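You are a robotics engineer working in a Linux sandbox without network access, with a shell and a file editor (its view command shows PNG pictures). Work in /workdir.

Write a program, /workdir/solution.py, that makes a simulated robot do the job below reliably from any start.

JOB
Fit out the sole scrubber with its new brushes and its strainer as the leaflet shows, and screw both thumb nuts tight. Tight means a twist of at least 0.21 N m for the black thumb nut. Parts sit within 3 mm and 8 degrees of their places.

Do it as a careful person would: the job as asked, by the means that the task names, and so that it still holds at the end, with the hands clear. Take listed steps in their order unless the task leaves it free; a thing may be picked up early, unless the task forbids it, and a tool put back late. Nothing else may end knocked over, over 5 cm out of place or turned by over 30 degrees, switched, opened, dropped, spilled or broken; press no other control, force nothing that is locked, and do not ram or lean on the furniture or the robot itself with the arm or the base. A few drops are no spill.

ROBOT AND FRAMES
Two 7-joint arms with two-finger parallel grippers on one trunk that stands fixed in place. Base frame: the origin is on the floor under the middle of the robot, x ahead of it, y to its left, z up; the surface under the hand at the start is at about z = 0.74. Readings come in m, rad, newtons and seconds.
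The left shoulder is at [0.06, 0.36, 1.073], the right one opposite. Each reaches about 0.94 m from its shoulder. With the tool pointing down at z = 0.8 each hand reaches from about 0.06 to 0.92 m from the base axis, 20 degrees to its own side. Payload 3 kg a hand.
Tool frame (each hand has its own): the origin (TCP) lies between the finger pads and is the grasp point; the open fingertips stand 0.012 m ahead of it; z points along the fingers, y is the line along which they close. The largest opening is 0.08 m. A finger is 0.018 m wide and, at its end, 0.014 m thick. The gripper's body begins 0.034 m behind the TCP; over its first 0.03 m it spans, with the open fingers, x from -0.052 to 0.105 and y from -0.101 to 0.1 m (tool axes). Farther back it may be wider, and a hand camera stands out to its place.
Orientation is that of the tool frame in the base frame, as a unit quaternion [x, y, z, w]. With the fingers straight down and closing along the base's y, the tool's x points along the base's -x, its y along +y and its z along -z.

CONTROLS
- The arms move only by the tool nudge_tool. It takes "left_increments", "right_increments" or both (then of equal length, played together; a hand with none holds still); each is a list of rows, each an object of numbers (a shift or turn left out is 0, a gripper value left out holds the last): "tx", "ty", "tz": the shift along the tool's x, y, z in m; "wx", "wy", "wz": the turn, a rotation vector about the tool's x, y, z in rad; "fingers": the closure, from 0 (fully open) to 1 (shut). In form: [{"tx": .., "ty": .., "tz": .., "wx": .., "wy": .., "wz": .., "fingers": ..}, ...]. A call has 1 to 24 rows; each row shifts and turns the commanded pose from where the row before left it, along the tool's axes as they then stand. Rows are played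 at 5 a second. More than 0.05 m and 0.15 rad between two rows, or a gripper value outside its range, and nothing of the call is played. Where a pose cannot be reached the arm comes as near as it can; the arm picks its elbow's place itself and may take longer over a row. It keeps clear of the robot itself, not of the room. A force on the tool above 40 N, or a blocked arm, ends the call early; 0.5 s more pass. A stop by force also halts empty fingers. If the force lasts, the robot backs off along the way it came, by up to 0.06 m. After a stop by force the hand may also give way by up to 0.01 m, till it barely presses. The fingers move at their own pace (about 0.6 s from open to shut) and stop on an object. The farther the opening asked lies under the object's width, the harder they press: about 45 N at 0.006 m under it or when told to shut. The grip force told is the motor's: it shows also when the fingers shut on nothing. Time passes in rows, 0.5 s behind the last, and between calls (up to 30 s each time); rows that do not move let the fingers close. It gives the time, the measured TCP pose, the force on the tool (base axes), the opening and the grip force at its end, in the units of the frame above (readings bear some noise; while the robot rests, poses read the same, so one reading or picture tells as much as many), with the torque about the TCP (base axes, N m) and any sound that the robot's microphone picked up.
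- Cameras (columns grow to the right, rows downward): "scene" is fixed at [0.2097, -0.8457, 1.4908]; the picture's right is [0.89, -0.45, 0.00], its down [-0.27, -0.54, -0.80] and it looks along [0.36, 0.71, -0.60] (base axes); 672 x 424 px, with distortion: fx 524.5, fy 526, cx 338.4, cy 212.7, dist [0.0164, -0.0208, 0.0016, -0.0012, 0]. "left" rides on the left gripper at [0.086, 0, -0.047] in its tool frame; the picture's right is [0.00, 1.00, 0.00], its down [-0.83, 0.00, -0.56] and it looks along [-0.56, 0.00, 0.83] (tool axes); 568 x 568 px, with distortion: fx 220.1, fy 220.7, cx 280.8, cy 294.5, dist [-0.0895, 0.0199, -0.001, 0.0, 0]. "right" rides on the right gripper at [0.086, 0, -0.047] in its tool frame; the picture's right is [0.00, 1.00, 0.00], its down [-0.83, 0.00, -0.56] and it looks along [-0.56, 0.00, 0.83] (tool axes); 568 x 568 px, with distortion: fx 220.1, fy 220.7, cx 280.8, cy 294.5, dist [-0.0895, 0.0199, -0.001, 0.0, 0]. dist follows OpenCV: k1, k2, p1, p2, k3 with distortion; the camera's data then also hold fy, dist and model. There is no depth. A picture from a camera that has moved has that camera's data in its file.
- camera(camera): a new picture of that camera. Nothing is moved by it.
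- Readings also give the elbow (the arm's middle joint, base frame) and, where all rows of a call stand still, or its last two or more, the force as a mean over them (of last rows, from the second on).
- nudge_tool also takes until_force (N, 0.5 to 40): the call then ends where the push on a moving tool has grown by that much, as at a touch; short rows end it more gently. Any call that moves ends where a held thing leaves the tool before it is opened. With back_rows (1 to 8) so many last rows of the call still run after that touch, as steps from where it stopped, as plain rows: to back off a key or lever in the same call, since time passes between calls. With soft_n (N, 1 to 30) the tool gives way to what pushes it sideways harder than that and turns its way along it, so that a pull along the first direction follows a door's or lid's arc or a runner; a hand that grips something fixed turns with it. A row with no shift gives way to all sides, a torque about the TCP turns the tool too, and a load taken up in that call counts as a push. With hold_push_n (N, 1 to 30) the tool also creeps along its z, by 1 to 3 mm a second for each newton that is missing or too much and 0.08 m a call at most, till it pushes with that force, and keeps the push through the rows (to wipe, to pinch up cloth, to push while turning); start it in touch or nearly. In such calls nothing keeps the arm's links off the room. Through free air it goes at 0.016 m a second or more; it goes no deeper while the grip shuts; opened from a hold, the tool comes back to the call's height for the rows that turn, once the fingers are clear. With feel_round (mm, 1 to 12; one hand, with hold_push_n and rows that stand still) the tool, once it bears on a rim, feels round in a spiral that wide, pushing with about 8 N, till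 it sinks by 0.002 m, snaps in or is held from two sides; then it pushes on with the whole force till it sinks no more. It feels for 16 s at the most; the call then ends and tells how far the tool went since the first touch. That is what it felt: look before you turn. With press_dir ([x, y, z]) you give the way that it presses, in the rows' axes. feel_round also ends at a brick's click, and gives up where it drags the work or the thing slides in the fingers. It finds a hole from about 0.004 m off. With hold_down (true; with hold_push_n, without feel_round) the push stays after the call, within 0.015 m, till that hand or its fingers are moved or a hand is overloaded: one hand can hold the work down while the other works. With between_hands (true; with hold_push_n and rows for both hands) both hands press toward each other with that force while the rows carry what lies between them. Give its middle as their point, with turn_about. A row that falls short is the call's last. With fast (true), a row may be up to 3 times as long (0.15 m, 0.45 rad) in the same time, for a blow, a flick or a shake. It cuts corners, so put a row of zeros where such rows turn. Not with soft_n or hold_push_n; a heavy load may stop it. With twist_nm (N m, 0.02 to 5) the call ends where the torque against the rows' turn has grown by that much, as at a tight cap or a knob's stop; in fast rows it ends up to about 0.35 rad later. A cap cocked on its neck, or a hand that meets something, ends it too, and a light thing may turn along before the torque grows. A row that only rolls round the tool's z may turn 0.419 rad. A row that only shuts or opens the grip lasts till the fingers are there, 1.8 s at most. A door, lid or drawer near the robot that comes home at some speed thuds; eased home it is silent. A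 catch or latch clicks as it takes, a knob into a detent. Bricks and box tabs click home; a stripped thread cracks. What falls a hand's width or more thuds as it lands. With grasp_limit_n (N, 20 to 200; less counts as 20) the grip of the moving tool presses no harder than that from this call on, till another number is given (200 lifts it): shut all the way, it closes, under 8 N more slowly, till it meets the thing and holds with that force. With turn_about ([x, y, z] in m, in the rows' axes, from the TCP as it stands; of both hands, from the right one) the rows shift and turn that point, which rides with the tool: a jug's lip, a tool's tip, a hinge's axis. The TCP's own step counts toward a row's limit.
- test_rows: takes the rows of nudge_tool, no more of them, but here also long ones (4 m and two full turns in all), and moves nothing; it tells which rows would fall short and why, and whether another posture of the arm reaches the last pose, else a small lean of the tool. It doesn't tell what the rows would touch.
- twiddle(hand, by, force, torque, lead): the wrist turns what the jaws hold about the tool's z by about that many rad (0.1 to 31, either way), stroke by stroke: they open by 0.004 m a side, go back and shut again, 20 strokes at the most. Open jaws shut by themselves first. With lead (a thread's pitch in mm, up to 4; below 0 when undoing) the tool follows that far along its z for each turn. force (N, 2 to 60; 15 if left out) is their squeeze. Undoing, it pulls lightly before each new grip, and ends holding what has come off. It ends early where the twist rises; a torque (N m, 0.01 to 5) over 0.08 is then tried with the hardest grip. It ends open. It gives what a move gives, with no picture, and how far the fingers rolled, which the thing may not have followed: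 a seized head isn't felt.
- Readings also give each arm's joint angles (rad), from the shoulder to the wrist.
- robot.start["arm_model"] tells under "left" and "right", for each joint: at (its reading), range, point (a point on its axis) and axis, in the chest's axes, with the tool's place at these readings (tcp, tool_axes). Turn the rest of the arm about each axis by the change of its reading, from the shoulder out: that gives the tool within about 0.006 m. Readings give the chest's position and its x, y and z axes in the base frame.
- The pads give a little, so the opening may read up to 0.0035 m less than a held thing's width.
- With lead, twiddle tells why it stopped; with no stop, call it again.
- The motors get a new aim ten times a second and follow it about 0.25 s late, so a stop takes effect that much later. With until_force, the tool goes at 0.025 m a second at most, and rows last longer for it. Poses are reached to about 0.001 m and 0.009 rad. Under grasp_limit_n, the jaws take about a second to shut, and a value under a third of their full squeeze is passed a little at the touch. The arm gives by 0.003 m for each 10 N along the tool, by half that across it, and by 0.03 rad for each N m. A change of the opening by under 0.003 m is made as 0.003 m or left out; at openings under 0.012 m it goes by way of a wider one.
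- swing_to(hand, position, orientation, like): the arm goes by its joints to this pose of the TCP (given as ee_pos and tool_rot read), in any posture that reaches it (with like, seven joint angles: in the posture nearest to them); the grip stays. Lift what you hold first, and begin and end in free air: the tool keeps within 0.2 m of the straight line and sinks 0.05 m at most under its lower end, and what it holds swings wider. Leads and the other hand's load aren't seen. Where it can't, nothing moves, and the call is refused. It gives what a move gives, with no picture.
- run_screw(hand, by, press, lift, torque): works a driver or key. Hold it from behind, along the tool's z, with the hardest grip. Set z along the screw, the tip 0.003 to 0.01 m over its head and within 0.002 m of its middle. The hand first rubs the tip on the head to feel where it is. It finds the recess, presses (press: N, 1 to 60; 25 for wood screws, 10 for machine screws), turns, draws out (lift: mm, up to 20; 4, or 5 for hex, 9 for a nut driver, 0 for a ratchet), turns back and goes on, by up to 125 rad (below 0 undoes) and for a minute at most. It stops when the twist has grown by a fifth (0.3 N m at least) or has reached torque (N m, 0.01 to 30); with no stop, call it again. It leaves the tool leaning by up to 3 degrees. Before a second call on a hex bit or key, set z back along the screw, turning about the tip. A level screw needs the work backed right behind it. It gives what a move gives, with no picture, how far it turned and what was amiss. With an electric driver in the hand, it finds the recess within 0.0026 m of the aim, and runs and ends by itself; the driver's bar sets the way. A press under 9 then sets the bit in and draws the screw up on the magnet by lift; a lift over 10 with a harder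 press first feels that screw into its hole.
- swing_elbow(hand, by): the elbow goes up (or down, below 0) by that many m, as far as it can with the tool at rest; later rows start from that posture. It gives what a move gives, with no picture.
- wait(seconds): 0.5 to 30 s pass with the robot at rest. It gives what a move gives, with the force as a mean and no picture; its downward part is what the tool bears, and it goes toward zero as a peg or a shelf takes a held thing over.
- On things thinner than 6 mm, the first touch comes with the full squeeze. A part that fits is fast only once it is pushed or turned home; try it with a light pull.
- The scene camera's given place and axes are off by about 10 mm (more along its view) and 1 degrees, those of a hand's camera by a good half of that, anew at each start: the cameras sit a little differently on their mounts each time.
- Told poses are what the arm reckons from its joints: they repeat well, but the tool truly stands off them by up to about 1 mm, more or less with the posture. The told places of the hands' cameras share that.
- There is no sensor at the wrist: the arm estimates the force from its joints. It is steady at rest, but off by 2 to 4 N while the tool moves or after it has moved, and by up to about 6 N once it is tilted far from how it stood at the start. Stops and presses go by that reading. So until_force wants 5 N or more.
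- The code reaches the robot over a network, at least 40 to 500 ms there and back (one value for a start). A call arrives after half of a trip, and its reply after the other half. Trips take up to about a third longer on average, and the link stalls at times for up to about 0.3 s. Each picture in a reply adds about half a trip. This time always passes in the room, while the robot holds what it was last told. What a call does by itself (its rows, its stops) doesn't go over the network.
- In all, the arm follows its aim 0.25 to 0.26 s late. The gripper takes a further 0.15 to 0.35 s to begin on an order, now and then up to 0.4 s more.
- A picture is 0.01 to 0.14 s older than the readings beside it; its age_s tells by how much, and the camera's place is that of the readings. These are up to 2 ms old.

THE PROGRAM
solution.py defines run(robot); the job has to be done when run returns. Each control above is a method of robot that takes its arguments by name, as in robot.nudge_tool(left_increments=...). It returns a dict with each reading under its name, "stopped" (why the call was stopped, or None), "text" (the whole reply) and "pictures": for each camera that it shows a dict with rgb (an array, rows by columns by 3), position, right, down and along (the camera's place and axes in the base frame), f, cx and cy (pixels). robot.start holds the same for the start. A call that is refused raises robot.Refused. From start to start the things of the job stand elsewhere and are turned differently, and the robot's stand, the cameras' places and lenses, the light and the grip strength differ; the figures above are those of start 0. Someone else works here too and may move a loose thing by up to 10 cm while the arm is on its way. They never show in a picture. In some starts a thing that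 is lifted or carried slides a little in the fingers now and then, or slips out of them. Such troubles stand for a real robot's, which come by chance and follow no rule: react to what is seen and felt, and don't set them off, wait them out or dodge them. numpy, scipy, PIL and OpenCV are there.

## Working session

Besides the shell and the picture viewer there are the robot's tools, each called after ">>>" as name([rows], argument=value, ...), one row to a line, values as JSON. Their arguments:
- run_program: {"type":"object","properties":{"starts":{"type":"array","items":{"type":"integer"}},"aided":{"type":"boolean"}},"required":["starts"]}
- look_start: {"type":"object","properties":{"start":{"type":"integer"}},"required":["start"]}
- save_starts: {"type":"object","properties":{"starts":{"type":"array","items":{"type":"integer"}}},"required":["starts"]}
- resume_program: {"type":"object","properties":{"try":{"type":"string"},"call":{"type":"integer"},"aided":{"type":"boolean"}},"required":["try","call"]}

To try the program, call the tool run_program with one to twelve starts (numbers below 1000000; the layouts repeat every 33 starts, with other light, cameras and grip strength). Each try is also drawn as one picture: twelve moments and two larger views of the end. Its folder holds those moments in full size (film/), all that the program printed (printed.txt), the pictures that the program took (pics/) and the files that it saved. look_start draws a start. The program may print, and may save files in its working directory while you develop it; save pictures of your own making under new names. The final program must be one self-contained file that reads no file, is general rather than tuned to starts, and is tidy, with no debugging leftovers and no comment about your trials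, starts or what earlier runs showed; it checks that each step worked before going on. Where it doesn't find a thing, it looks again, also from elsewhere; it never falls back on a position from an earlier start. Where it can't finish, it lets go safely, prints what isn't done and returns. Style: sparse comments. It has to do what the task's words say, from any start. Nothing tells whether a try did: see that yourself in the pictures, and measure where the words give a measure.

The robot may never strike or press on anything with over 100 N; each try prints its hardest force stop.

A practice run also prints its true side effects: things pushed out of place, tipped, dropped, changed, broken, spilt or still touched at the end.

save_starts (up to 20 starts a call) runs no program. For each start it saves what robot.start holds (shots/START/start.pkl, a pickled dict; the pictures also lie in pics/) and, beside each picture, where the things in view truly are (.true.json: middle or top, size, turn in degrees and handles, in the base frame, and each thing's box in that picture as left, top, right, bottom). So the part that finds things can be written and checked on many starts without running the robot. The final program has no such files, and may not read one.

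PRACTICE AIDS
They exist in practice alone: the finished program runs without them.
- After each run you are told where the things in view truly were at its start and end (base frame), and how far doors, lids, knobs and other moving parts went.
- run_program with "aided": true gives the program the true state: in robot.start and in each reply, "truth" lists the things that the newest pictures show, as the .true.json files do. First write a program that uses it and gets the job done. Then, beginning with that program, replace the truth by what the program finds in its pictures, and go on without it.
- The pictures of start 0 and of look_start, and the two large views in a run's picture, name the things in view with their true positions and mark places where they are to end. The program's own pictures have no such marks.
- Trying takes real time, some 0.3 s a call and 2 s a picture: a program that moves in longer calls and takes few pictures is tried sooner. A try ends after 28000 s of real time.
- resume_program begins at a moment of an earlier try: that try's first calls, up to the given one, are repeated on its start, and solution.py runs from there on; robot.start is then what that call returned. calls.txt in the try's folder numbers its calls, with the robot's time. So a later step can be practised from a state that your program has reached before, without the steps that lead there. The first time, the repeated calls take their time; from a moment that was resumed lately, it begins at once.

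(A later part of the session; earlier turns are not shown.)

```bash
cd /workdir && cat src/c_plan.py
```

```text
# ---------------------------------------------------------------- choosing grasps

FOREARM, UPPER_ARM, STRETCH, FOLDED = 0.393, 0.327, 0.717, 0.215
WRIST_BACK, WRIST_ASIDE = 0.207, 0.088
TWIST_RANGE = (-3.3, 1.75)
YAWS = np.radians(np.arange(-230, 231, 10))
TILTS = np.radians(np.arange(-35, 56, 2.5))
SETTING_TILTS = np.radians(np.arange(-70, 71, 2.5))
# Round the wrist: back along the forearm, inward along the wrist's axis, radius.
WRIST_BALLS = np.array([(0, 0, 0.052), (0, 0.04, 0.05), (0, 0.08, 0.05), (-0.04, 0, 0.05), (0.05, 0.08, 0.045),
                        (0.1, 0.07, 0.045), (0.15, 0.05, 0.05), (0.2, 0.02, 0.06)])


def hand_balls(opening):
    """Balls (x, y, z, radius) that fill the fingers, the gripper and its camera, in the tool frame."""
    balls = [(x, side * (opening / 2 + y), z, 0.004) for x, side in product((-0.005, 0.005), (-1, 1))
             for y, z in ((0.004, 0.008), (0.01, 0.008), (0.011, 0.0), (0.013, -0.008), (0.018, -0.018))]
    for y, z in product(np.linspace(-0.093, 0.093, 17), (-0.045, -0.066, -0.09)):
        bulge = 0.009 + 0.2 * (1 - abs(y) / 0.1) * (-0.034 - z)
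        balls += [(bulge, y, z, 0.012), (-bulge, y, z, 0.012)]
    balls += [(0.091, y, -0.064, 0.016) for y in (-0.015, 0.015)]
    balls += [(0.07, 0, -0.08, 0.02), (0.045, 0, -0.095, 0.02)]
    balls += [(-0.043, y, -0.051, 0.011) for y in (-0.01, 0.01)]
    balls += [(-0.045, y, -0.13, 0.03) for y in (-0.045, 0, 0.045)]
    balls += [(0, 0, z, 0.048) for z in (-0.14, -0.18, -0.22)]
    return np.array(balls)


def wrist(arm, poses):
    """The wrist's middle, the way back along the forearm and the wrist's axis, with the elbow up."""
    fingers = tool_axes(poses)[..., 2]
    top = poses[..., :3] - WRIST_BACK * fingers
    back, aside = unit(arm.shoulder - top), turn(2, arm.bearing(poses))[..., 1]
    for _ in range(2):
        axis = np.cross(fingers, back)
        axis = -unit(axis + aside * np.maximum(0.1 - (axis * aside).sum(-1, keepdims=True), 0))
        middle = top + WRIST_ASIDE * np.cross(fingers, axis)
        span, line = np.linalg.norm(arm.shoulder - middle, axis=-1, keepdims=True), unit(arm.shoulder - middle)
        bend = np.arccos(np.clip((FOREARM ** 2 + span ** 2 - UPPER_ARM ** 2) / (2 * FOREARM * span), -1, 1)) + 0.2
        back = np.cos(bend) * line + np.sin(bend) * unit(UP - line * line[..., 2:])
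    return middle, back, arm.side * axis


def stretch(arm, poses):
    return np.linalg.norm(wrist(arm, poses)[0] - arm.shoulder, axis=-1)


def within_reach(arm, pose):
    pose = np.array(pose, float)
    for _ in range(3):
        pose[:2] += max(stretch(arm, pose) - STRETCH + 0.005, 0) * unit(arm.shoulder[:2] - pose[:2])
    return pose


def clearances(arm, poses, opening, obstacles, target=None):
    """For each pose, how far the hand, wrist and forearm stay from each obstacle, the target and the table.

    The fingers may come as near to the last two as they like.
    """
    hand = hand_balls(opening)
    middle, back, inward = (v[:, None] for v in wrist(arm, poses))
    centres = np.concatenate([poses[:, None, :3] + hand[:, :3] @ tool_axes(poses).transpose(0, 2, 1),
                              middle + WRIST_BALLS[:, :1] * back + WRIST_BALLS[:, 1:2] * inward], 1)
    radii = np.r_[hand[:, 3], WRIST_BALLS[:, 2]]
    room = np.ones((len(poses), len(obstacles) + 2))
    for k, obstacle in enumerate(obstacles):
        near = obstacle.distance(poses[:, :3]) < (0.25 if obstacle.highest < arm.table + 0.06 else 0.5)
        room[near, k] = (obstacle.distance(centres[near]) - radii).min(1)
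    centres, radii = centres[:, radii > 0.01], radii[radii > 0.01]
    if target is not None:
        room[:, -2] = (target.distance(centres) - radii).min(1)
    room[:, -1] = (centres[..., 2] - radii - arm.table).min(1)
    return room


def excess(value, scale):
    return (np.maximum(value, 0) / scale) ** 2


def pose_costs(arm, poses, opening, obstacles, target=None):
    """What speaks against each pose; infinite where it is out of reach or touches something."""
    flat = poses.reshape(-1, 6)
    twist = arm.side * (flat[:, 3] - arm.bearing(flat))
    span = np.maximum(stretch(arm, flat), stretch(arm, raised(flat, LOOK_HEIGHT)))
    middle, back, _ = wrist(arm, flat)
    bend = (np.cross(tool_axes(flat)[:, 2], back) * turn(2, arm.bearing(flat))[..., 1]).sum(1)
    fit = ((span < STRETCH) & (np.linalg.norm((middle - arm.shoulder)[:, :2], axis=1) > FOLDED) & (bend > -0.2)
           & (twist > TWIST_RANGE[0]) & (twist < TWIST_RANGE[1]))
    room = np.zeros((len(flat), len(obstacles) + 2))
    room[fit] = clearances(arm, flat[fit], opening, obstacles, target)
    costs = (3 * excess(0.016 - room, 0.01).sum(1) + excess(0.005 - room, 0.001).sum(1) + excess(span - 0.68, 0.025)
             + excess(0.1 - bend, 0.15) + 0.1 * twist ** 2 + flat[:, 3:] ** 2 @ [0.3, 8, 60])
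#D    DEBUG['room'] = room
    return np.where(room.min(1) > 0.0015, costs, np.inf).reshape(poses.shape[:-1])


def exact_grasps(kind):
    """Rows of (offset along the part, tilt, roll) that hold a part well enough to fit it."""
    offsets = [0.0] if kind.round else np.linspace(-0.036, 0.036, 13)
    return np.array(list(product(offsets, [0.0] if kind is NUT else TILTS[::2], [0.0])))


def rough_grasps(part):
    """Rows as above that will do for moving a part on the table."""
    if part.kind is STRIP and part.frame.lie is not ON_END:
        offsets = np.linspace(-0.036, 0.036, 7)
    else:
        offsets = np.linspace(-1, 1, 3) * (0.007 if part.on_side else part.kind.radius / 4)
    rolls = 0.14 * (np.arange(-1, 2) if part.any_yaw else np.arange(-2, 3))
    return np.array(list(product(offsets, TILTS, rolls)))


def grip_poses(part, grasps):
    """For each grasp, the tool's poses at every yaw that the part allows."""
    kind, frame = part.kind, part.frame
    yaws = YAWS if part.any_yaw else wrap(frame.yaw, np.pi) + np.pi * np.arange(-1, 2)
    offset, tilt, roll, yaw = np.broadcast_arrays(*grasps.T[..., None], yaws)
    x, y, z = frame.to_world(kind.grip_height * UP) if part.upright else frame.to_world(kind.waist * UP) + 0.004 * UP
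    z = np.maximum(z + 0.02 * (frame.lie is ON_END),
                   part.spot[2] + 0.0135 + (part.width / 2 + 0.02) * np.abs(np.sin(roll)))
    tips = 0.012 * (np.cos(tilt) - 1) + 0.009 * np.abs(np.sin(tilt))
    return np.stack([x + offset * np.cos(yaw), y + offset * np.sin(yaw), z + tips, yaw, tilt, roll], -1)


def setting_down(part, pick):
    """The tilt that best sets the part upright once it is taken so, without letting it fall far.

    Returns (cost, the tool's pose at no yaw with the part's middle over a spot at the origin).
    """
    kind, grip = part.kind, tool_axes(pick * [0, 0, 0, 1, 1, 0])
    tilts = pick[4:5] if part.upright else SETTING_TILTS
    attitudes = turn(1, tilts) @ DOWN
    heights = attitudes[:, 2]
    upness = heights @ (part.frame.axes[:, 0 if part.needs_upending else 2] @ grip)
    lean = np.arccos(np.clip(np.abs(upness) if kind.reversible or part.needs_upending else upness, -1, 1))
    standing = -(heights @ ((part.frame.to_world(kind.points) - pick[:3]) @ grip).T).min(1)
    hand = hand_balls(OPEN)
    lowest = np.maximum(standing, (hand[:, 3] + 0.002 - heights @ hand[:, :3].T).max(1))
    costs = (lean / 0.15) ** 2 + (lowest - standing) / 0.0015 + 3 * tilts ** 2
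    k = costs.argmin()
    x, y, _ = attitudes[k] @ ((pick[:3] - part.middle) @ grip)
    return costs[k], np.array([x, y, lowest[k], 0, tilts[k], 0])
```

```bash
cd /workdir && cat src/a_base.py
```

```text
"""Fit out the sole scrubber as its leaflet shows and screw both thumb nuts tight.

Both hand cameras are first calibrated on the scrubber's body. Each part is then found, taken,
looked at in the fingers, put in its place and checked there before the next one is begun.
"""
from collections import namedtuple
from functools import cached_property
from itertools import combinations, compress, permutations, product

import cv2
import numpy as np
from scipy.ndimage import gaussian_filter1d, map_coordinates
from scipy.optimize import least_squares, linear_sum_assignment
from scipy.spatial.transform import Rotation

MM = 0.001
UP = np.array([0.0, 0.0, 1.0])
UPRIGHT = np.eye(3)
DOWN = np.diag([-1.0, 1.0, -1.0])
CAMERA_AT = np.array([0.0855, 0.0, -0.0475])
CAMERA_AXES = np.array([[0.0, -0.8269, -0.5624], [1.0, 0.0, 0.0], [0.0, -0.5624, 0.8269]])
TABLE_Z = 0.74

# The scrubber, from the middle of its deck; x points from the drain to the back.
BODY_HALF = np.array([0.0817, 0.1243])
BODY_HEIGHT = 0.05
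FOOT = 0.02
DRAIN = (-0.058, 0.0)
SLOTS = ((0.02, 0.025), (0.02, -0.025))
SPINDLES = ((0.02, 0.082), (0.02, -0.082))
SPINDLE_HEIGHT = 0.128
SHAFT_HEIGHT = 0.114
POCKET_DEPTH = 0.0105

TRAVEL_HEIGHT = 0.24
LOOK_HEIGHT = 0.1
OPEN = 0.08
FELL_SHORT = "the arm fell short"


class Mishap(Exception):
    """A try at a step that went wrong; the step can be tried again."""


class Trouble(Exception):
    """A step that cannot be finished."""


def turn(axis, angle):
    return Rotation.from_rotvec(np.multiply.outer(angle, np.eye(3)[axis])).as_matrix()


def tool_axes(pose):
    """A pose is (x, y, z, yaw, tilt, roll); a positive tilt raises the camera's side."""
    pose = np.asarray(pose, float)
    return turn(2, pose[..., 3]) @ turn(1, pose[..., 4]) @ turn(0, pose[..., 5]) @ DOWN


def unit(v):
    return v / np.maximum(np.linalg.norm(v, axis=-1, keepdims=True), 1e-12)


def wrap(angle, period=2 * np.pi):
    return (angle + period / 2) % period - period / 2


def at_height(pose, z):
    return np.r_[pose[:2], z, pose[3:]]


def raised(pose, by):
    return pose + [0, 0, by, 0, 0, 0]


def closure(opening):
    return float(np.clip(1 - opening / OPEN, 0, 1))


class Frame:
    """An origin and a turn about the vertical; the lie tells how a fallen thing is tipped."""

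    def __init__(self, x, y, z, yaw, lie=UPRIGHT):
        self.origin, self.yaw, self.lie = np.array([x, y, z], float), yaw, lie
        self.axes = turn(2, yaw) @ lie

    def moved(self, shift, swing=0.0):
        return Frame(*(self.origin + shift), self.yaw + swing, self.lie)

    def to_world(self, points):
        return np.asarray(points, float) @ self.axes.T + self.origin

    def to_local(self, points):
        return (np.asarray(points, float) - self.origin) @ self.axes


class View:
    """A hand camera's picture with its pose, corrected by the mount's calibration."""

    def __init__(self, picture, mount, hand_open=True):
        self.rgb, self.hand_open = picture["rgb"].astype(np.float32), hand_open
        self.focal = np.array([picture["f"], picture.get("fy", picture["f"])])
        self.centre = np.array([picture["cx"], picture["cy"]])
        self.dist = np.array(picture.get("dist", np.zeros(5)), float)
        u, _, vt = np.linalg.svd(np.array([picture[k] for k in ("right", "down", "along")]).T)
        self.told_axes, self.told_at = u @ vt, np.array(picture["position"], float)
        self.tool = self.told_axes @ CAMERA_AXES.T
        self.tcp = self.told_at - self.tool @ CAMERA_AT
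        self.set_mount(mount)

    def set_mount(self, mount):
        self.at = self.told_at + self.told_axes @ mount[:3]
        self.axes = self.told_axes @ Rotation.from_rotvec(mount[3:6]).as_matrix()

    @cached_property
    def edges(self):
        return edge_field(np.log(self.rgb + 30), 0.02)

    @cached_property
    def red_edges(self):
        r, g, b = np.moveaxis(cv2.GaussianBlur(self.rgb, (0, 0), 0.6), -1, 0)
        return edge_field(np.clip((r - g) / (r + g + 20), 0, 0.4), 0.025)

    def project(self, points):
        c = (np.asarray(points, float) - self.at) @ self.axes
        depth = np.maximum(c[..., 2], 1e-4)
        x, y = np.clip(c[..., 0] / depth, -3, 3), np.clip(c[..., 1] / depth, -3, 3)
        k1, k2, p1, p2, k3 = self.dist
        r = x * x + y * y
        gain = 1 + r * (k1 + r * (k2 + r * k3))
        return np.stack([x * gain + 2 * p1 * x * y + p2 * (r + 2 * x * x),
                         y * gain + 2 * p2 * x * y + p1 * (r + 2 * y * y)], -1) * self.focal + self.centre

    def on_plane(self, pixels, z):
        flat = ((np.asarray(pixels, float) - self.centre) / self.focal).reshape(-1, 1, 2)
        flat = cv2.undistortPointsIter(flat, np.eye(3), self.dist, None, None, (3, 30, 1e-8))[:, 0]
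        rays = np.c_[flat, np.ones(len(flat))] @ self.axes.T
        return self.at + rays * ((z - self.at[2]) / np.minimum(rays[:, 2], -1e-3))[:, None]

    def inside(self, pixels, border=3):
        size = np.array(self.rgb.shape[1::-1])
        return ((pixels > border) & (pixels < size - 1 - border)).all(-1)

    def clear_of_hand(self, points):
        """Whether the line of sight to the points passes in front of the fingers or between them."""
        rays = (np.asarray(points, float) - self.at) @ self.tool
        eye = (self.at - self.tcp) @ self.tool
        crossing = eye + rays * (0.012 - eye[0]) / np.minimum(rays[..., :1], -1e-6)
        between = self.hand_open & (np.abs(crossing[..., 1]) < 0.028) & (crossing[..., 2] > -0.022)
        return between | (crossing[..., 2] > 0.015)

    def sees(self, points):
        return self.inside(self.project(points)) & self.clear_of_hand(points)


def edge_field(image, floor):
    """Per pixel: the edge's doubled direction (cosine, sine) and its strength, all up to 1."""
    gy, gx = np.gradient(np.atleast_3d(cv2.GaussianBlur(image, (0, 0), 0.7)), axis=(0, 1))
    field = np.dstack([(gx * gx - gy * gy).mean(2), (2 * gx * gy).mean(2), (gx * gx + gy * gy).mean(2)])
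    return field / (cv2.dilate(field[..., 2], np.ones((3, 3))) + floor ** 2)[..., None]


def sample(image, pixels):
    flat = np.asarray(pixels, np.float32).reshape(-1, 2)
    rows = len(flat) // 1024 + 1
    grid = np.zeros((rows * 1024, 2), np.float32)
    grid[:len(flat)] = flat
    values = cv2.remap(image, grid.reshape(rows, 1024, 2), None, cv2.INTER_LINEAR,
                       borderMode=cv2.BORDER_REPLICATE)
    return values.reshape(rows * 1024, -1)[:len(flat)].reshape(np.shape(pixels)[:-1] + image.shape[2:])


class Arm:
    """One arm with its camera; keeps track of the commanded pose."""

    def __init__(self, robot, name):
        self.robot, self.name = robot, name
        self.side = 1 if name == "left" else -1
        self.reply = robot.start
        self.mount = np.zeros(6)
        self.shoulder = np.array(robot.start["chest position"]) + robot.start["arm_model"][name]["point"][0]
        self.pose = self.measured()
        self.home, self.home_joints = self.pose, self.read("joint angles")
        self.body = None

    def read(self, what):
        return np.array(self.reply[f"{self.name}_{what}"], float)

    @property
    def table(self):
        return self.body.origin[2] - BODY_HEIGHT

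    @property
    def gap(self):
        return float(self.read("finger_gap"))

    @property
    def holding(self):
        return self.gap > 0.006 and self.read("grasp_force") > 6

    def measured(self):
        axes = Rotation.from_quat(self.read("tool_rot")).as_matrix() @ DOWN
        yaw, tilt, roll = Rotation.from_matrix(axes).as_euler("ZYX")
        position = self.read("ee_pos")
        expected = self.bearing(position) + self.side * self.read("joint angles")[6]
        return np.r_[position, expected + wrap(yaw - expected), tilt, roll]

    def bearing(self, position):
        offset = np.asarray(position)[..., :2] - self.shoulder[:2]
        return np.arctan2(offset[..., 1], offset[..., 0])

    @staticmethod
    def rows(poses):
        axes = tool_axes(poses)
        shifts = np.einsum("nij,ni->nj", axes[:-1], np.diff(poses[:, :3], axis=0))
        turns = Rotation.from_matrix(axes[:-1].transpose(0, 2, 1) @ axes[1:]).as_rotvec()
        return [dict(zip(("tx", "ty", "tz", "wx", "wy", "wz"), map(float, row))) for row in np.c_[shifts, turns]]

    def move(self, *waypoints, step=0.04, opening=None, **options):
        """Go through the waypoints; returns why the arm stopped early, or None."""
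        poses = [self.pose]
        for goal in map(np.asarray, waypoints):
            way = goal - poses[-1]
            count = int(np.ceil(max(np.linalg.norm(way[:3]) / step, np.linalg.norm(way[3:]) / 0.125) - 1e-3))
            poses += list(np.linspace(poses[-1], goal, count + 1)[1:])
        if len(poses) == 1:
            poses.append(self.pose)
        if step > 0.015:
            poses.insert(1, 0.7 * poses[0] + 0.3 * poses[1])
            poses.insert(-1, 0.3 * poses[-2] + 0.7 * poses[-1])
        poses = np.array(poses)
        rows = self.rows(poses)
        if opening is not None:
            rows[0]["fingers"] = closure(opening)
        for first in range(0, len(rows), 24):
            self.reply = self.robot.nudge_tool(**{f"{self.name}_increments": rows[first:first + 24]}, **options)
            self.pose = poses[min(first + 24, len(rows))]
            error = self.measured() - self.pose
            if self.reply["stopped"] or np.linalg.norm(error[:3]) > 0.004 or np.linalg.norm(error[3:]) > 0.03:
                self.pose = self.measured()
                return self.reply["stopped"] or FELL_SHORT
            if "until_force" not in options:
                self.pose = self.pose + 0.25 * error
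        return None

    def settle(self, pose):
        """Go to a pose nearby and take out what the joints' friction leaves over."""
        for _ in range(5):
            stopped = self.move(pose, step=0.01)
            error = self.measured() - pose
            if stopped or np.linalg.norm(error * [1, 1, 0, 0.04, 0, 0]) < 0.00055:
                break
            self.pose = pose + 0.7 * error

    def swing_home(self):
        """Take up the first posture again; the elbow wanders over many moves."""
        orientation = Rotation.from_matrix(tool_axes(self.home)).as_quat()
        try:
            self.reply = self.robot.swing_to(hand=self.name, position=self.home[:3].tolist(),
                                             orientation=orientation.tolist(), like=self.home_joints.tolist())
        except self.robot.Refused:
#D            log('  swing refused')
            return
        self.pose = self.measured()

    def fingers(self, opening):
        self.reply = self.robot.nudge_tool(**{f"{self.name}_increments": [{"fingers": closure(opening)}]})

    def rest(self):
        self.reply = self.robot.wait(seconds=0.5)

    def look(self):
        self.rest()
        return View(self.robot.camera(camera=self.name)["pictures"][self.name], self.mount, self.gap > OPEN - 0.004)


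# ---------------------------------------------------------------- the scrubber's body

def green_mask(view):
    r, g, b = np.moveaxis(cv2.GaussianBlur(view.rgb, (0, 0), 1.0), -1, 0)
    return (g > 1.2 * r + 4) & (g > 0.95 * b)


def long_axis(points):
    x, y = np.linalg.eigh(np.cov(points.T))[1][:, 1]
    return np.arctan2(y, x)


def rough_body(views):
    """The middle of the largest green patch that has the deck's size, or None."""
    found = []
    for view in views:
        count, labels, stats, _ = cv2.connectedComponentsWithStats(green_mask(view).astype(np.uint8))
        for label in 1 + np.argsort(-stats[1:, 4])[:3]:
            pixels = np.argwhere(labels == label)[::3, ::-1]
            points = view.on_plane(pixels, TABLE_Z + 0.8 * BODY_HEIGHT)[:, :2]
            box = cv2.minAreaRect(points.astype(np.float32))
            misfit = np.abs(np.sort(box[1]) - 2 * BODY_HALF - 0.015).sum()
            if misfit < 0.09:
                found.append((misfit, *box[0], wrap(long_axis(cv2.boxPoints(box)) - np.pi / 2, np.pi)))
    if not found:
        return None
    _, x, y, yaw = min(found)
    return Frame(x, y, TABLE_Z + BODY_HEIGHT, yaw)


def deck_outline(view, body):
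    """Points on those edges of the deck that stand against the table, with their outward normals."""
    eye = body.to_local(view.at)
    points, normals = [], []
    for axis in (0, 1):
        for sign in (-1, 1):
            if sign * eye[axis] < BODY_HALF[axis] - 0.008:
                edge = np.zeros((32, 3))
                edge[:, axis] = sign * BODY_HALF[axis]
                edge[:, 1 - axis] = np.linspace(-0.9, 0.9, 32) * BODY_HALF[1 - axis]
                points.append(edge)
                normals.append(np.tile(sign * np.eye(3)[axis], (32, 1)))
    return np.concatenate(points), np.concatenate(normals)


def find_edges(view, channel, points, normals, reach, least):
    """Where the channel falls most steeply along each level normal: (found, pixels, image normals)."""
    pixels = view.project(points)
    along = unit(view.project(points + MM * np.cross(UP, normals)) - pixels)
    across = along[:, ::-1] * [1, -1]
    across *= np.sign(((view.project(points + MM * normals) - pixels) * across).sum(1))[:, None]
    steps = np.arange(-reach, reach + 0.01, 0.25)
    line = pixels[:, None] + across[:, None] * steps[:, None]
    profile = np.mean([map_coordinates(channel, (line + k * along[:, None]).T[::-1], order=1, mode="nearest").T
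                       for k in (-1.5, -0.5, 0.5, 1.5)], 0)
    fall = -4 * gaussian_filter1d(profile, 4, axis=1, order=1, mode="nearest")
    k, n = fall[:, 1:-1].argmax(1) + 1, np.arange(len(points))
    before, peak, after = fall[n, k - 1], fall[n, k], fall[n, k + 1]
    offset = steps[k] + 0.125 * np.clip((before - after) / np.minimum(before - 2 * peak + after, -1e-9), -1, 1)
    found = (peak > least) & (np.abs(steps[k]) < reach - 0.5) & view.sees(points)
    return found, pixels + across * offset[:, None], across


def deck_edges(view, body, reach):
    points, normals = deck_outline(view, body)
    r, g, b = np.moveaxis(view.rgb, -1, 0)
    green = g - r - np.maximum(b - g, 0)
    found, pixels, across = find_edges(view, green, body.to_world(points), normals @ body.axes.T, reach, 4.0)
    return points[found], pixels[found], across[found]


def calibrate(views, body, deck_z=None):
    """Fit the camera's mount and the body's place to the deck's outline in all views."""
    x = np.r_[np.zeros(6), body.origin, body.yaw, 0.0]
    height, leeway = (body.origin[2], 0.01) if deck_z is None else (deck_z, 0.0001)

    def residuals(x, edges):
        frame, out = Frame(*x[6:10]), []
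        for view, (points, pixels, across) in zip(views, edges):
            view.set_mount(x[:6])
            out.append(((view.project(frame.to_world(points)) - pixels) * across).sum(1) + x[10])
        return np.concatenate(out)

    def priors(x):
        return np.r_[x[:3] / 0.05, x[3:6] / 0.1, np.full(9, (x[8] - height) / leeway / 10), x[10]]

    for reach in (32, 20, 10, 5, 4):
        for view in views:
            view.set_mount(x[:6])
        edges = [deck_edges(view, Frame(*x[6:10]), reach) for view in views]
        x = least_squares(lambda x: np.r_[residuals(x, edges), priors(x)], x, loss="soft_l1", f_scale=0.3,
                          x_scale="jac", max_nfev=40).x
    misses = np.abs(residuals(x, edges))
    good = (misses < 0.8).sum() > 50 * len(views) and np.median(misses) < 0.4
    return x[:6], Frame(*x[6:10]), good


def refit_body(view, body):
    """The body's place as this one view shows it, which takes out the arm's error in this posture."""
    x = np.zeros(3)

    def moved(x):
        return body.moved([x[0], x[1], 0], x[2])

    for reach in (6, 3):
        points, pixels, across = deck_edges(view, moved(x), reach)
        x = least_squares(lambda x: np.r_[((view.project(moved(x).to_world(points)) - pixels) * across).sum(1),
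                                          x / [0.002, 0.002, 0.01]],
                          x, loss="cauchy", f_scale=0.4, x_scale=[0.001, 0.001, 0.01]).x
    return moved(x)
```

```bash
cd /workdir && cat src/b_parts.py; cat src/dbg.py; cat e2.py; cat ev.py; cat dev.py; cat build.py
```

```text
# ---------------------------------------------------------------- shapes

class Solid:
    """An upright prism whose ground plan is a rectangle grown by a radius."""

    def __init__(self, radius, bottom, top, half=(0.0, 0.0), frame=Frame(0, 0, 0, 0)):
        self.radius, self.bottom, self.top, self.half, self.frame = radius, bottom, top, np.array(half), frame
        self.highest = frame.origin[2] + top

    def at(self, frame):
        return Solid(self.radius, self.bottom, self.top, self.half, frame)

    def distance(self, points):
        p = self.frame.to_local(points)
        dx, dy = np.abs(p[..., 0]) - self.half[0], np.abs(p[..., 1]) - self.half[1]
        return corner(corner(dx, dy) - self.radius, np.maximum(p[..., 2] - self.top, self.bottom - p[..., 2]))

    def rim(self, z):
        """Points round the prism at that height, with their tangents."""
        if not self.half.any():
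            angle = np.linspace(0, 2 * np.pi, 16 if self.radius < 0.01 else 32, endpoint=False)
            normals = np.c_[np.cos(angle), np.sin(angle), 0 * angle]
            return self.radius * normals + z * UP, np.cross(UP, normals)
        points, tangents = [], []
        for axis, sign in product((0, 1), (-1, 1)):
            middle, along = sign * np.eye(3)[axis] * (self.half[axis] + self.radius), np.eye(3)[1 - axis]
            for share in np.linspace(-0.9, 0.9, 12):
                points.append(middle + along * share * self.half[1 - axis] + z * UP)
                tangents.append(along)
        return np.array(points), np.array(tangents)


class Leaflet:
    """The board behind the scrubber; it leans back from the middle of its lower edge."""
    HALF_WIDTH, LENGTH, LEAN = 0.21, 0.3, 0.47

    def __init__(self, frame):
        self.frame, self.highest = frame, frame.origin[2] + self.LENGTH

    def distance(self, points):
        x, y, z = np.moveaxis(self.frame.to_local(points), -1, 0)
        steepest = self.LEAN - 0.05
        front = z * np.sin(steepest) - x * np.cos(steepest)
        return corner(corner(front, z - self.LENGTH * np.cos(steepest)), np.abs(y) - self.HALF_WIDTH) - 0.002


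def corner(a, b):
    """The distance from the meet of two square-standing half spaces, given the distance from each."""
    return np.hypot(np.maximum(a, 0), np.maximum(b, 0)) + np.minimum(np.maximum(a, b), 0)


def foot(body):
    return Solid(0, -BODY_HEIGHT, 0.008 - BODY_HEIGHT, BODY_HALF + [0, FOOT], body)


def hidden(points, eye, solids, depth=0.2, steps=40):
    rays = points[..., None, :] + unit(eye - points)[..., None, :] * np.linspace(0, depth, steps + 1)[1:, None]
    return np.min([solid.distance(rays) for solid in solids] + [np.ones(rays.shape[:-1])], 0).min(-1) < -0.0003


class Kind:
    """A sort of part, measured in mm from the middle of its underside.

    Sections are (radius, bottom, top), the widest first. The tint is its colour over the table's.
    The leans are the angles in degrees at which it can come to rest after a fall.
    """

    def __init__(self, name, sections, grip_height, width, tint, leans, bore=6.5, half=(0, 0), shiny=False):
        self.name, self.grip_height, self.width = name, grip_height * MM, width * MM
        self.tint, self.shiny, self.round = np.array(tint), shiny, not any(half)
        self.falls = [turn(int(self.round), np.radians(lean)) for lean in leans]
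        self.reversible = 180 not in leans
        self.solids = [Solid(*np.multiply(section, MM), np.multiply(half, MM)) for section in sections]
        self.height = max(solid.top for solid in self.solids)
        widest = self.solids[0]
        self.radius = widest.radius + np.hypot(*widest.half)
        self.hull = Solid(widest.radius, 0, self.height, widest.half)
        self.waist = (widest.bottom + widest.top) / 2 if self.round else self.height / 2
        rims = [widest.rim(widest.bottom), widest.rim(widest.top)]
        rims += [solid.rim(solid.top if solid.top > widest.top else solid.bottom) for solid in self.solids[1:]]
        ends = (0,) if name == "thumb nut" else (0, self.height)
        rims += [Solid(bore * MM, 0, 0).rim(z) for z in ends if bore]
        self.points, self.tangents = (np.concatenate(column) for column in zip(*rims))
        self.face = widest.rim(widest.top)[0] * [0.75, 0.75, 1]

    def flanks(self, eye):
        """Points on the lines where a round part's wall turns away from the eye."""
        side = unit(np.cross(UP, eye))
        return np.array([sign * solid.radius * side + z * UP for solid in self.solids for sign in (-1, 1)
                         for z in np.arange(solid.bottom + MM, solid.top, 0.002)])


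RING = [(28, 0, 19), (13, 19, 20)]
STRAINER = Kind("strainer", [(15, 0, 10), (6.7, 10, 28)], 24, 13, (0.58, 0.55, 0.62), (90, 115, 180),
                bore=0, shiny=True)
STRIP = Kind("red strip brush", [(2.7, 1.2, 13.3), (0, 13.3, 33)], 31, 29.2, (0.5, 0.18, 0.17), (-94, 94, 180),
             bore=0, half=(47, 12), shiny=True)
DISC = Kind("splash disc", [(28, 0, 3), (12.5, 3, 14)], 16.5, 24.6, (0.67, 0.72, 0.85), (180,))
BLACK_RING = Kind("black ring", RING, 14, 56, (0.16, 0.15, 0.18), (90,))
BLUE_RING = Kind("blue ring", RING, 14, 56, (0.2, 0.36, 0.8), (90,))
WHITE_RING = Kind("white ring", RING, 14, 56, (0.86, 0.89, 0.99), (90,))
SPACER = Kind("spacer", [(12, 0, 14)], 14, 23, (1.1, 0.77, 0.36), (90,))
FLANGE = Kind("clamp flange", [(20, 0, 8.5), (16, 8.5, 12)], 13.5, 38.2, (0.85, 0.72, 0.85), (90, 180), shiny=True)
NUT = Kind("thumb nut", [(16, 4.5, 19.2), (9.5, 0, 4.5)], 17, 30.7, (0.3, 0.3, 0.34), (90, 180), bore=4.5)
ON_END = turn(1, np.radians(94))
STACK = (DISC, BLACK_RING, SPACER, BLUE_RING, SPACER, WHITE_RING, FLANGE, NUT)


class Part:
    """A part where it lies. A fallen strip is righted in two grips, by way of standing on its end."""

    def __init__(self, kind, frame):
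        self.kind, self.frame = kind, frame
        self.hull = kind.hull.at(frame)
        self.middle = frame.to_world(kind.height / 2 * UP)
        self.upright = frame.lie is UPRIGHT
        self.on_side = abs(frame.lie[2, 2]) < 0.7
        self.any_yaw = kind.round and not self.on_side
        self.needs_upending = kind is STRIP and not self.upright and frame.lie is not ON_END
        self.width = kind.width if self.upright else np.ptp(kind.points @ frame.lie[1])
        self.spot = at_height(self.middle, frame.origin[2] + (kind.points @ frame.lie[2]).min() * (not self.upright))


def resting(kind, spot, yaw=0.0, lie=UPRIGHT):
    """The part as it rests with its middle over the spot."""
    x, y, _ = spot - turn(2, yaw) @ lie @ UP * kind.height / 2
    lowest = 0.0 if lie is UPRIGHT else (kind.points @ lie[2]).min()
    return Part(kind, Frame(x, y, spot[2] - lowest, yaw, lie))


# ---------------------------------------------------------------- finding things

LEAST_SCORE = 0.2


def grid(reach, step):
    steps = np.arange(-reach, reach + step / 2, step)
    return np.array([(x, y, 0) for x, y in product(steps, steps)])


def edge_votes(view, field, points, tangents, shifts):
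    """How well the picture's edges run along the given ones, for each shift and point."""
    along = unit(view.project(points + MM * tangents) - view.project(points))
    wanted = np.c_[along[:, 1] ** 2 - along[:, 0] ** 2, -2 * along[:, 0] * along[:, 1]]
    return (sample(field, view.project(points + shifts[:, None]))[..., :2] * wanted).sum(-1)


def mean_vote(part, view, points, tangents, shifts, screens):
    """A strip's bristles are all edges, so only its red silhouette counts."""
    kind, frame, eye = part.kind, part.frame, part.frame.to_local(view.at)
    shown = ~hidden(points, eye, kind.solids, 0.03, 12)
    if kind is STRIP:
        shown &= ~hidden(points, eye, kind.solids, -0.03, 12)
    points, tangents = frame.to_world(points[shown]), tangents[shown] @ frame.axes.T
    shown = view.sees(points) & ~hidden(points, view.at, screens)
    if 2 * shown.sum() <= len(shown):
        return None
    field = view.red_edges if kind is STRIP else view.edges
    return edge_votes(view, field, points[shown], tangents[shown], shifts).mean(-1)


def edge_match(part, view, shifts, screens):
    """The score for each shift, or None. Seen edge-on, rims match any straight line, so the flanks must too."""
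    kind = part.kind
    rims = mean_vote(part, view, kind.points, kind.tangents, shifts, screens)
    if rims is None or not (kind.round and part.on_side):
        return rims
    points = kind.flanks(part.frame.to_local(view.at))
    flanks = mean_vote(part, view, points, np.broadcast_to(UP, points.shape), shifts, screens)
    return None if flanks is None else np.minimum(0.7 * rims + 0.3 * flanks, 0.3 * rims + 0.7 * flanks)


def search(part, views, screens, reach, step, swing=0.0):
    """The best match of the part's edges near where it is thought to be: (score, part)."""
    best, shifts = (0.0, part), grid(reach, step)
    turns = 0 if part.any_yaw else int(np.ceil(swing * part.kind.radius / step / 1.5))
    for angle in np.linspace(-swing, swing, 2 * turns + 1) * (turns > 0):
        arm = part.middle - part.frame.origin
        turned = Part(part.kind, part.frame.moved(arm - turn(2, angle) @ arm, angle))
        scores = [s for s in (edge_match(turned, view, shifts, screens) for view in views) if s is not None]
        if scores and np.mean(scores, 0).max() > best[0]:
            scores = np.mean(scores, 0)
            best = scores.max(), Part(part.kind, turned.frame.moved(shifts[scores.argmax()]))
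    return best


def colour_match(part, views):
    kind = part.kind
    face = part.frame.to_world(kind.face)
    around = part.middle + Solid(kind.radius + 0.014, 0, 0).rim(-kind.height / 2)[0]
    tints = [np.median(sample(v.rgb, v.project(face)), 0) / (np.median(sample(v.rgb, v.project(around)), 0) + 1)
             for v in views]
    off = np.log((np.median(tints, 0) + 0.1) / (kind.tint + 0.1))
    bright, hue = (0.9, 0.45) if kind.shiny or part.on_side else (0.5, 0.3)
    return np.exp(-0.5 * (off.mean() / bright) ** 2 - 0.5 * ((off - off.mean()) ** 2).sum() / hue ** 2)


def locate(part, views, screens, reach, swing=0.15):
    """Fit the part to the views, from coarse to fine: (score, part)."""
    lever = part.kind.radius
    for level in ((reach, 0.002, swing), (0.003, 0.0007, 0.0025 / lever), (0.0008, 0.0002, 0.0006 / lever)):
        score, part = search(part, views, screens, *level)
        if score < 0.1:
            return 0.0, part
    return score * colour_match(part, views), part


def locate_fallen(part, views, screens):
    """Fit the part in each of the ways it can lie after a fall, and return the best fit."""
    kind = part.kind
    lies = [UPRIGHT, *kind.falls] + [ON_END] * (part.frame.lie is ON_END)
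    fits = [locate(resting(kind, part.spot, part.frame.yaw, lie), views, screens, 0.016, np.pi if kind.round else 0.15)
            for lie in lies]
#D    DEBUG['fits'] = fits
    return max(fits, key=lambda fit: fit[0] * (1.1 if fit[1].upright else 1))


def nearest_views(views, spot, deck, count=4):
    point = spot + 0.012 * UP
    usable = [v for v in views if v.sees(point) and not hidden(point, v.at, [deck])]
    return sorted(usable, key=lambda v: np.linalg.norm(v.at - point) ** 2 / (v.at - point)[2])[:count]


def find_leaflet(views, body):
    side, up = np.eye(3)[1], turn(1, Leaflet.LEAN) @ UP
    share, half = np.linspace(0.05, 0.95, 12)[:, None], Leaflet.HALF_WIDTH * side
    points = np.r_[share * half, -share * half, half + 0.2 * share * up, 0.2 * share * up - half]
    tangents = np.repeat([side, up], 24, 0)
    outside = points + 0.02 * np.repeat([-np.eye(3)[0], -np.eye(3)[0], side, -side], 12, 0)
    frame = Frame(*body.to_world([0.27, 0, -BODY_HEIGHT]), body.yaw)
    for blur, reach, step, swing in ((4, 0.16, 0.01, 0.16), (1.5, 0.012, 0.003, 0.04)):
        fields = [cv2.GaussianBlur(view.edges, (0, 0), blur) for view in views]
        shifts, found = grid(reach, step), []
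        for yaw in frame.yaw + np.linspace(-swing, swing, 9):
            turned, votes = Frame(*frame.origin, yaw), []
            for view, field in zip(views, fields):
                shown = view.sees(turned.to_world(points))
                on, off = (edge_votes(view, field, turned.to_world(p[shown]), tangents[shown] @ turned.axes.T, shifts)
                           for p in (points, outside))
                votes.append(on - np.abs(off))
            scores = np.concatenate(votes, 1).mean(1)
            found.append((scores.max(), *(frame.origin + shifts[scores.argmax()]), yaw))
        score, frame = max(found)[0], Frame(*max(found)[1:])
    return Leaflet(frame) if score > 0.15 else None


def plan_view(views, z, deck):
    """The table from above, merged from all views: (points, edge strength, colour)."""
    x, y = np.meshgrid(np.arange(0.28, 1.02, 0.003), np.arange(-0.675, 0.675, 0.003), indexing="ij")
    points = np.stack([x, y, np.full_like(x, z)], -1)
    total, weights = 0, 1e-9
    for view in views:
        rays, pixels = view.at - points, view.project(points)
        weight = view.sees(points) * (rays[..., 2] / (rays * rays).sum(-1)) ** 3
        if z < deck.frame.origin[2]:
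            weight *= deck.distance(points + rays * ((deck.frame.origin[2] - z) / rays[..., 2:])) > 0.003
        strength = cv2.GaussianBlur(sample(view.edges[..., 2], pixels), (0, 0), 2.0)
        total = total + weight[..., None] * np.log(np.dstack([strength + 0.02, sample(view.rgb, pixels) + 10]))
        weights = weights + weight
    merged = np.exp(total / weights[..., None]) * (weights > 1e-3)[..., None]
    return points, merged[..., 0].astype(np.float32), merged[..., 1:]


def table_top(strength):
    """The hull of the large plain areas, which leaves out the table's edges and the floor."""
    plain = strength < np.percentile(strength, 60) + 0.05
    _, labels, stats, _ = cv2.connectedComponentsWithStats(plain.astype(np.uint8))
    large = plain & (stats[labels, 4] > 0.1 * plain.size)
    hull = cv2.convexHull(np.argwhere(large if large.any() else plain)[:, ::-1])
    return cv2.fillConvexPoly(np.zeros(plain.shape), hull, 1) > 0


def likely_parts(views, kinds, deck, known):
    """A guess wherever something of a kind's size lies on the table, apart from the known things."""
    points, strength, colour = plan_view(views, deck.frame.origin[2] - BODY_HEIGHT + 0.012, deck)
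    points = points - 0.012 * UP
    free = np.min([thing.distance(points) for thing in known], 0) > 0.008
    free &= table_top(strength)
    strength = (strength - cv2.morphologyEx(strength, cv2.MORPH_OPEN, np.ones((33, 33)))) * free
    for kind in dict.fromkeys(kind for kind in kinds if kind.round):
        blobs = cv2.GaussianBlur(strength, (0, 0), 0.5 * kind.radius / 0.003)
        peaks = free & (blobs == cv2.dilate(blobs, np.ones((7, 7)))) & (blobs > 0.06)
        yield from (resting(kind, spot) for spot in points[peaks])
    if STRIP in kinds:
        red = free & (colour[..., 0] > 1.8 * colour[..., 1]) & (colour[..., 2] < 1.3 * colour[..., 1])
        count, labels = cv2.connectedComponents(red.astype(np.uint8))
        for blob in (points[labels == label] for label in range(1, count)):
            if 150 < len(blob) < 1200:
                yield resting(STRIP, blob.mean(0), long_axis(blob[:, :2]))


def find_parts(views, kinds, upset, earlier, deck, leaflet):
    """One part for each of the kinds, as far as seen; for the upset kinds, candidates in any lie."""
    known = [foot(deck.frame), leaflet]
    guesses = [*earlier, *likely_parts(views, kinds, deck, known)]
    found = [locate(part, nearest_views(views, part.spot, deck), [deck], 0.022) for part in guesses]
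    others = [part for part in share_out(apart(found, known), kinds) if part.kind not in upset]
    known += [part.hull for part in others]
    guesses = [part for part in earlier if part.kind in upset] + list(likely_parts(views, upset, deck, known))
    found = [locate_fallen(part, nearest_views(views, part.spot, deck), [deck]) for part in guesses]
#D    if not upset: return others
    return others + share_out(apart(found, known), 6 * upset, 0.6 * LEAST_SCORE)


def apart(found, things):
    return [(score, part) for score, part in found
            if min(thing.distance(part.spot + 0.005 * UP) for thing in things) > 0.005]


def share_out(found, kinds, least=LEAST_SCORE):
    """Give each kind its own spot so that the scores add up to the most."""
    spots = []
    for score, part in sorted(found, key=lambda item: -item[0]):
        for spot in spots:
            if next(iter(spot.values()))[1].hull.distance(part.middle) < 0.008:
                spot.setdefault(part.kind, (score, part))
                break
        else:
            spots.append({part.kind: (score, part)})
    scores = np.array([[spot.get(kind, [0])[0] for spot in spots] for kind in kinds]).reshape(len(kinds), len(spots))
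    pairs = zip(*linear_sum_assignment(scores, maximize=True))
#D    DEBUG['spots'] = spots; DEBUG['found'] = found
    return [spots[j][kinds[i]][1] for i, j in pairs if scores[i, j] > least]

import pickle
DEBUG = {}
NOTES = []
np.set_printoptions(precision=3, suppress=True, linewidth=200)
LOG = []
def log(*a):
    LOG.append('%d ' % DEBUG.get('calls', 0) + ' '.join(str(np.round(x, 3 if np.abs(x).max() < 4 and len(x) != 2 else 1).tolist()) if isinstance(x, np.ndarray) else str(x) for x in a))
    if len(LOG) % 10 == 0: open('log.txt', 'w').write('\n'.join(LOG) + '\n')
def plain(x):
    if isinstance(x, Frame): return ('Frame', *x.origin, x.yaw) + (() if x.lie is UPRIGHT else (x.lie,))
    if isinstance(x, Part): return ('Part', x.kind.name, plain(x.frame))
    if isinstance(x, Place): return ('Place', x.kind.name, *x[1:])
    if isinstance(x, Job): return dict(loose=[plain(p) for p in x.loose], leaflet=plain(x.leaflet.frame), bodies=[plain(a.body) for a in x.arms], mounts=[a.mount for a in x.arms], fitted=[plain(p) for p in x.fitted])
    return x
def note(label, view=None, **info):
    d = dict(label=label, call=DEBUG.get('calls'), **{k: plain(v) for k, v in info.items()})
    if view is not None:
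        d['view'] = {k: v for k, v in view.__dict__.items() if k not in ('rgb', 'edges', 'red_edges')}; d['pic'] = DEBUG['pic']; d['truth'] = DEBUG.get('truth')
    NOTES.append(d)
class Spy:
    def __init__(self, robot):
        self.r, self.start, self.Refused = robot, robot.start, robot.Refused; DEBUG['calls'] = 0
    def __getattr__(self, name):
        def call(**k):
            rep = getattr(self.r, name)(**k); DEBUG['calls'] += 1
            if name == 'camera': DEBUG['pic'] = '%03d_%s' % (DEBUG['calls'], k['camera']); DEBUG['truth'] = rep.get('truth')
            for line in rep['text'].splitlines():
                if any(w in line.lower() for w in ('sound', 'heard', 'thud', 'click', 'microphone')): log('  SOUND', line[:200])
            if rep.get('stopped') and 'changed by as much' not in rep['stopped'] and name != 'twiddle': log('  STOP', rep['stopped'])
            return rep
        return call
    def finish(self):
        open('log.txt', 'w').write('\n'.join(LOG) + '\n'); pickle.dump(NOTES, open('notes.pkl', 'wb'))
def wrist_error(arm):
    m = arm.robot.start['arm_model'][arm.name]; q = arm.read('joint angles'); p = np.array(m['point'][5], float)
    for k in range(4, -1, -1):
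        p = Rotation.from_rotvec(np.array(m['axis'][k]) * (q[k] - m['at'][k])).apply(p - m['point'][k]) + m['point'][k]
    return 1000 * np.linalg.norm(p + arm.robot.start['chest position'] - wrist(arm, arm.measured())[0])
KIT = [place.kind for places in steps() for place in places]

_carry_out, _carry = Job.carry_out, Job.carry
def carry_out(self, plan):
    DEBUG['plan'] = plan; _carry_out(self, plan)
def carry(self, arm, goal):
    rng = DEBUG.setdefault('rng', np.random.default_rng(int(self.robot.start['left_ee_pos'][0] * 1e4) + SEED)); plan = DEBUG['plan']
    key = (plan.part.kind, len(self.fitted))
    if plan.place and key not in DEBUG.setdefault('dropped', set()):
        DEBUG['dropped'].add(key)
        if rng.random() < (0.8 if plan.part.kind in (STRIP, NUT, STRAINER) else 0.5 if plan.part.kind in (FLANGE, DISC) else 0.2):
            arm.move(raised(arm.pose, 0.03), step=0.015); p = at_height(arm.pose, 0.93); arm.move(p)
            q = p.copy(); q[4] = rng.choice([-0.3, 0.8]) if abs(p[3]) < 1 else p[4]; q[5] = rng.choice([-1, 1]) * rng.uniform(0.4, 0.7)
            if clearances(arm, q[None], OPEN, self.fixtures(arm)).min() < 0.02 or stretch(arm, q) > 0.71: q[5] *= -1
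            if clearances(arm, q[None], OPEN, self.fixtures(arm)).min() > 0.02 and stretch(arm, q) < 0.71: arm.move(q)
            arm.fingers(OPEN); arm.move(p); log('TIPPED', plan.part.kind.name)
            raise Mishap('injected')
    _carry(self, arm, goal)
Job.carry_out, Job.carry = carry_out, carry
SEED = 0
import sys,re,glob
# only the unusual lines of the logs
for run in sorted(sum([glob.glob(f'runs/{a}*') for a in sys.argv[1:]],[])):
    print('==',run, open(run+'/printed.txt').read().strip()[-500:]); head=None; o=[]
    for l in open(run+'/log.txt'):
        l=l.rstrip(); w=l.split(); t=None
        if w[-1] in('Place','STAGE'):
            v=[float(x) for x in re.findall(r'-?\d+\.\d+',l)]
            head='\n%s %s %s%.0f (%.2f,%.2f) y%.0f t%.0f>%.0f r%.0f'%(w[0],' '.join(w[1:-15]),w[-15][0],*v[-13:-10],v[-9]*57.3,v[-8]*57.3,v[-2]*57.3,v[-7]*57.3)
            if w[-1]=='STAGE': t='STAGE'
        elif w[1]=='look': t=float(w[2])<0.28 and 'look'+w[2]
        elif w[1]=='gap': t=abs(float(w[2]))>2 and 'gap'+w[2]
        elif w[1]=='in': t='[0.0, 0.0]' not in l and 'peck'
        elif w[1]=='seated': t=(float(w[2])<0.24 or float(w[2])<float(w[3])+0.02) and 'seated%s/%s'%(w[2],w[3])
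        elif w[1]=='twiddle': t=None
        elif w[1]=='SOUND': t='thud' in l and 'thud'
        elif w[1]=='inspect':
            tr=l.split('true')[1].strip(); sc=re.findall(r'(\d+):([\d.]+)',l); b=max(sc,key=lambda s:float(s[1]))
            t=(tr not in('[]','[0]','[None]') or (b[0]!='0' and float(b[1])>0.2) or (tr=='[]' and 0.2<float(b[1])<0.3)) and '%s%s'%(tr,','.join(a+':'+c[1:] for a,c in sc)) or 'i'
        elif w[1]=='survey': t=(int(w[0])>100 or w[2]!=w[4]) and 'S%s/%s'%(w[2],w[4])
        elif w[1] in('body','cal','laid','unwind'): t=None
        elif w[1]=='TIPPED': t='TIPPED'
        elif 'injected' in l: t=None
        else: t=' '.join(w[1:])[:70]+';'
        if t:
            if head: o.append(head); head=None
            o.append(t)
    print(' '.join(o).strip())
import sys,pickle,glob,json,importlib.util,numpy as np,cv2
from mont import mont
def lib(*names):
    from build import build; src=build(True)
    import os; f='/tmp/sol%d.py'%os.getpid(); open(f,'w').write(src)
    spec=importlib.util.spec_from_file_location('sol',f); m=importlib.util.module_from_spec(spec); spec.loader.exec_module(m); return m
S=lib()
def mk(d):
    v=S.View.__new__(S.View); v.hand_open=True; v.__dict__.update(d); v.rgb=v.rgb.astype(np.float32); return v
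def data(run):
    D=pickle.load(open(run+'/data.pkl','rb'))
    for n in('left','right'):
        for k in('cal','survey'): D[n][k]=[mk(d) for d in D[n][k]]
    return D
def bgr(v): return v.rgb[:,:,::-1].astype(np.uint8).copy()
def truth(s):
    T={}
    for c in('scene','left','right'):
        for t in json.load(open(f'/workdir/shots/{s%33}/pics/000_{c}.true.json'))['things']: T[(t['name'],*t['centre'])]=t
    return list(T.values())
def ortho(v,c,z,half=0.04,res=0.0005):
    g=np.arange(-half,half,res); X,Y=np.meshgrid(c[0]-g,c[1]-g,indexing='ij')
    return S.sample(v.rgb,v.project(np.stack([X,Y,np.full_like(X,z)],-1)))
NM={'splash disc':S.DISC,'black brush ring':S.BLACK_RING,'blue brush ring':S.BLUE_RING,'white brush ring':S.WHITE_RING,'orange spacer':S.SPACER,'clamp flange':S.FLANGE,'red strip brush':S.STRIP,'drain strainer':S.STRAINER}
np.set_printoptions(precision=3,suppress=True,linewidth=200)
import os
KINDS={k.name:k for k in S.KIT}
def unplain(x):
    if isinstance(x,tuple) and x and x[0]=='Frame': return S.Frame(*x[1:])
    if isinstance(x,tuple) and x and x[0]=='Part': return S.Part(KINDS[x[1]],unplain(x[2]))
    if isinstance(x,tuple) and x and x[0]=='Place': return S.Place(KINDS[x[1]],*x[2:])
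    return x
class N(dict):
    def __getattr__(s,k):
        if k=='v':
            if '_v' not in s: s['_v']=mk(dict(s['view'],rgb=cv2.imread(s['file'])[:,:,::-1]))
            return s['_v']
        return unplain(s[k])
def notes(run,off=0):
    run=run if run.startswith('runs') else 'runs/'+run
    calls=[int(l.split()[0]) for l in open(run+'/calls.txt') if l.strip().endswith('camera')]
    pics=sorted((f for f in glob.glob(run+'/pics/*.png') if not os.path.basename(f).startswith('000')),key=lambda f:int(os.path.basename(f).split('_')[0]))
    out=[]
    for n in pickle.load(open(run+'/notes.pkl','rb')):
        n=N(n); n['run']=run
        if 'pic' in n: n['file']=pics[len(pics)-len(calls)+calls.index(off+int(n['pic'].split('_')[0]))]
        out.append(n)
    return out
def crop(v,point,half=70,k=4,pts=None,text=None):
    c=v.project(point)
    M=np.array([[k,0,k*(half-c[0])],[0,k,k*(half-c[1])]]); im=cv2.warpAffine(bgr(v),M,(int(2*half*k),int(2*half*k)),flags=cv2.INTER_CUBIC)
    if pts is not None:
        for u in v.project(pts): cv2.circle(im,tuple(np.round(M@np.r_[u,1]).astype(int).tolist()),1,(0,255,0),-1)
    if text: cv2.putText(im,text,(4,16),0,0.5,(0,255,255),1)
    return im
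def outline(v,p):
    sh=~S.hidden(p.kind.points,p.frame.to_local(v.at),p.kind.solids,0.03,12)
    return p.frame.to_world(p.kind.points[sh])
import types
def job_of(n,s,fitted=0):
    J=S.Job(types.SimpleNamespace(start=pickle.load(open(f'shots/{s%33}/start.pkl','rb')))); d=n['job']
    for a,b,m in zip(J.arms,d['bodies'],d['mounts']): a.body=unplain(b); a.mount=m
    J.loose=[unplain(p) for p in d['loose']]; J.leaflet=S.Leaflet(unplain(d['leaflet']))
    J.fitted=[unplain(p) for p in d['fitted']] if 'fitted' in d else J.open_places[:fitted]
    return J
import sys,glob,re
def build(debug):
    src=''.join(open(f).read() for f in sorted(glob.glob('/workdir/src/[a-z]_*.py')))
    if debug: return re.sub(r'(?m)^#D','',src)+open('/workdir/src/dbg.py').read()
    return re.sub(r'(?m)^#D.*\n','',src)
if __name__=='__main__':
    s=build('final' not in sys.argv); compile(s,'solution.py','exec'); open('/workdir/solution.py','w').write(s); print(len(s.splitlines()),'lines')
```

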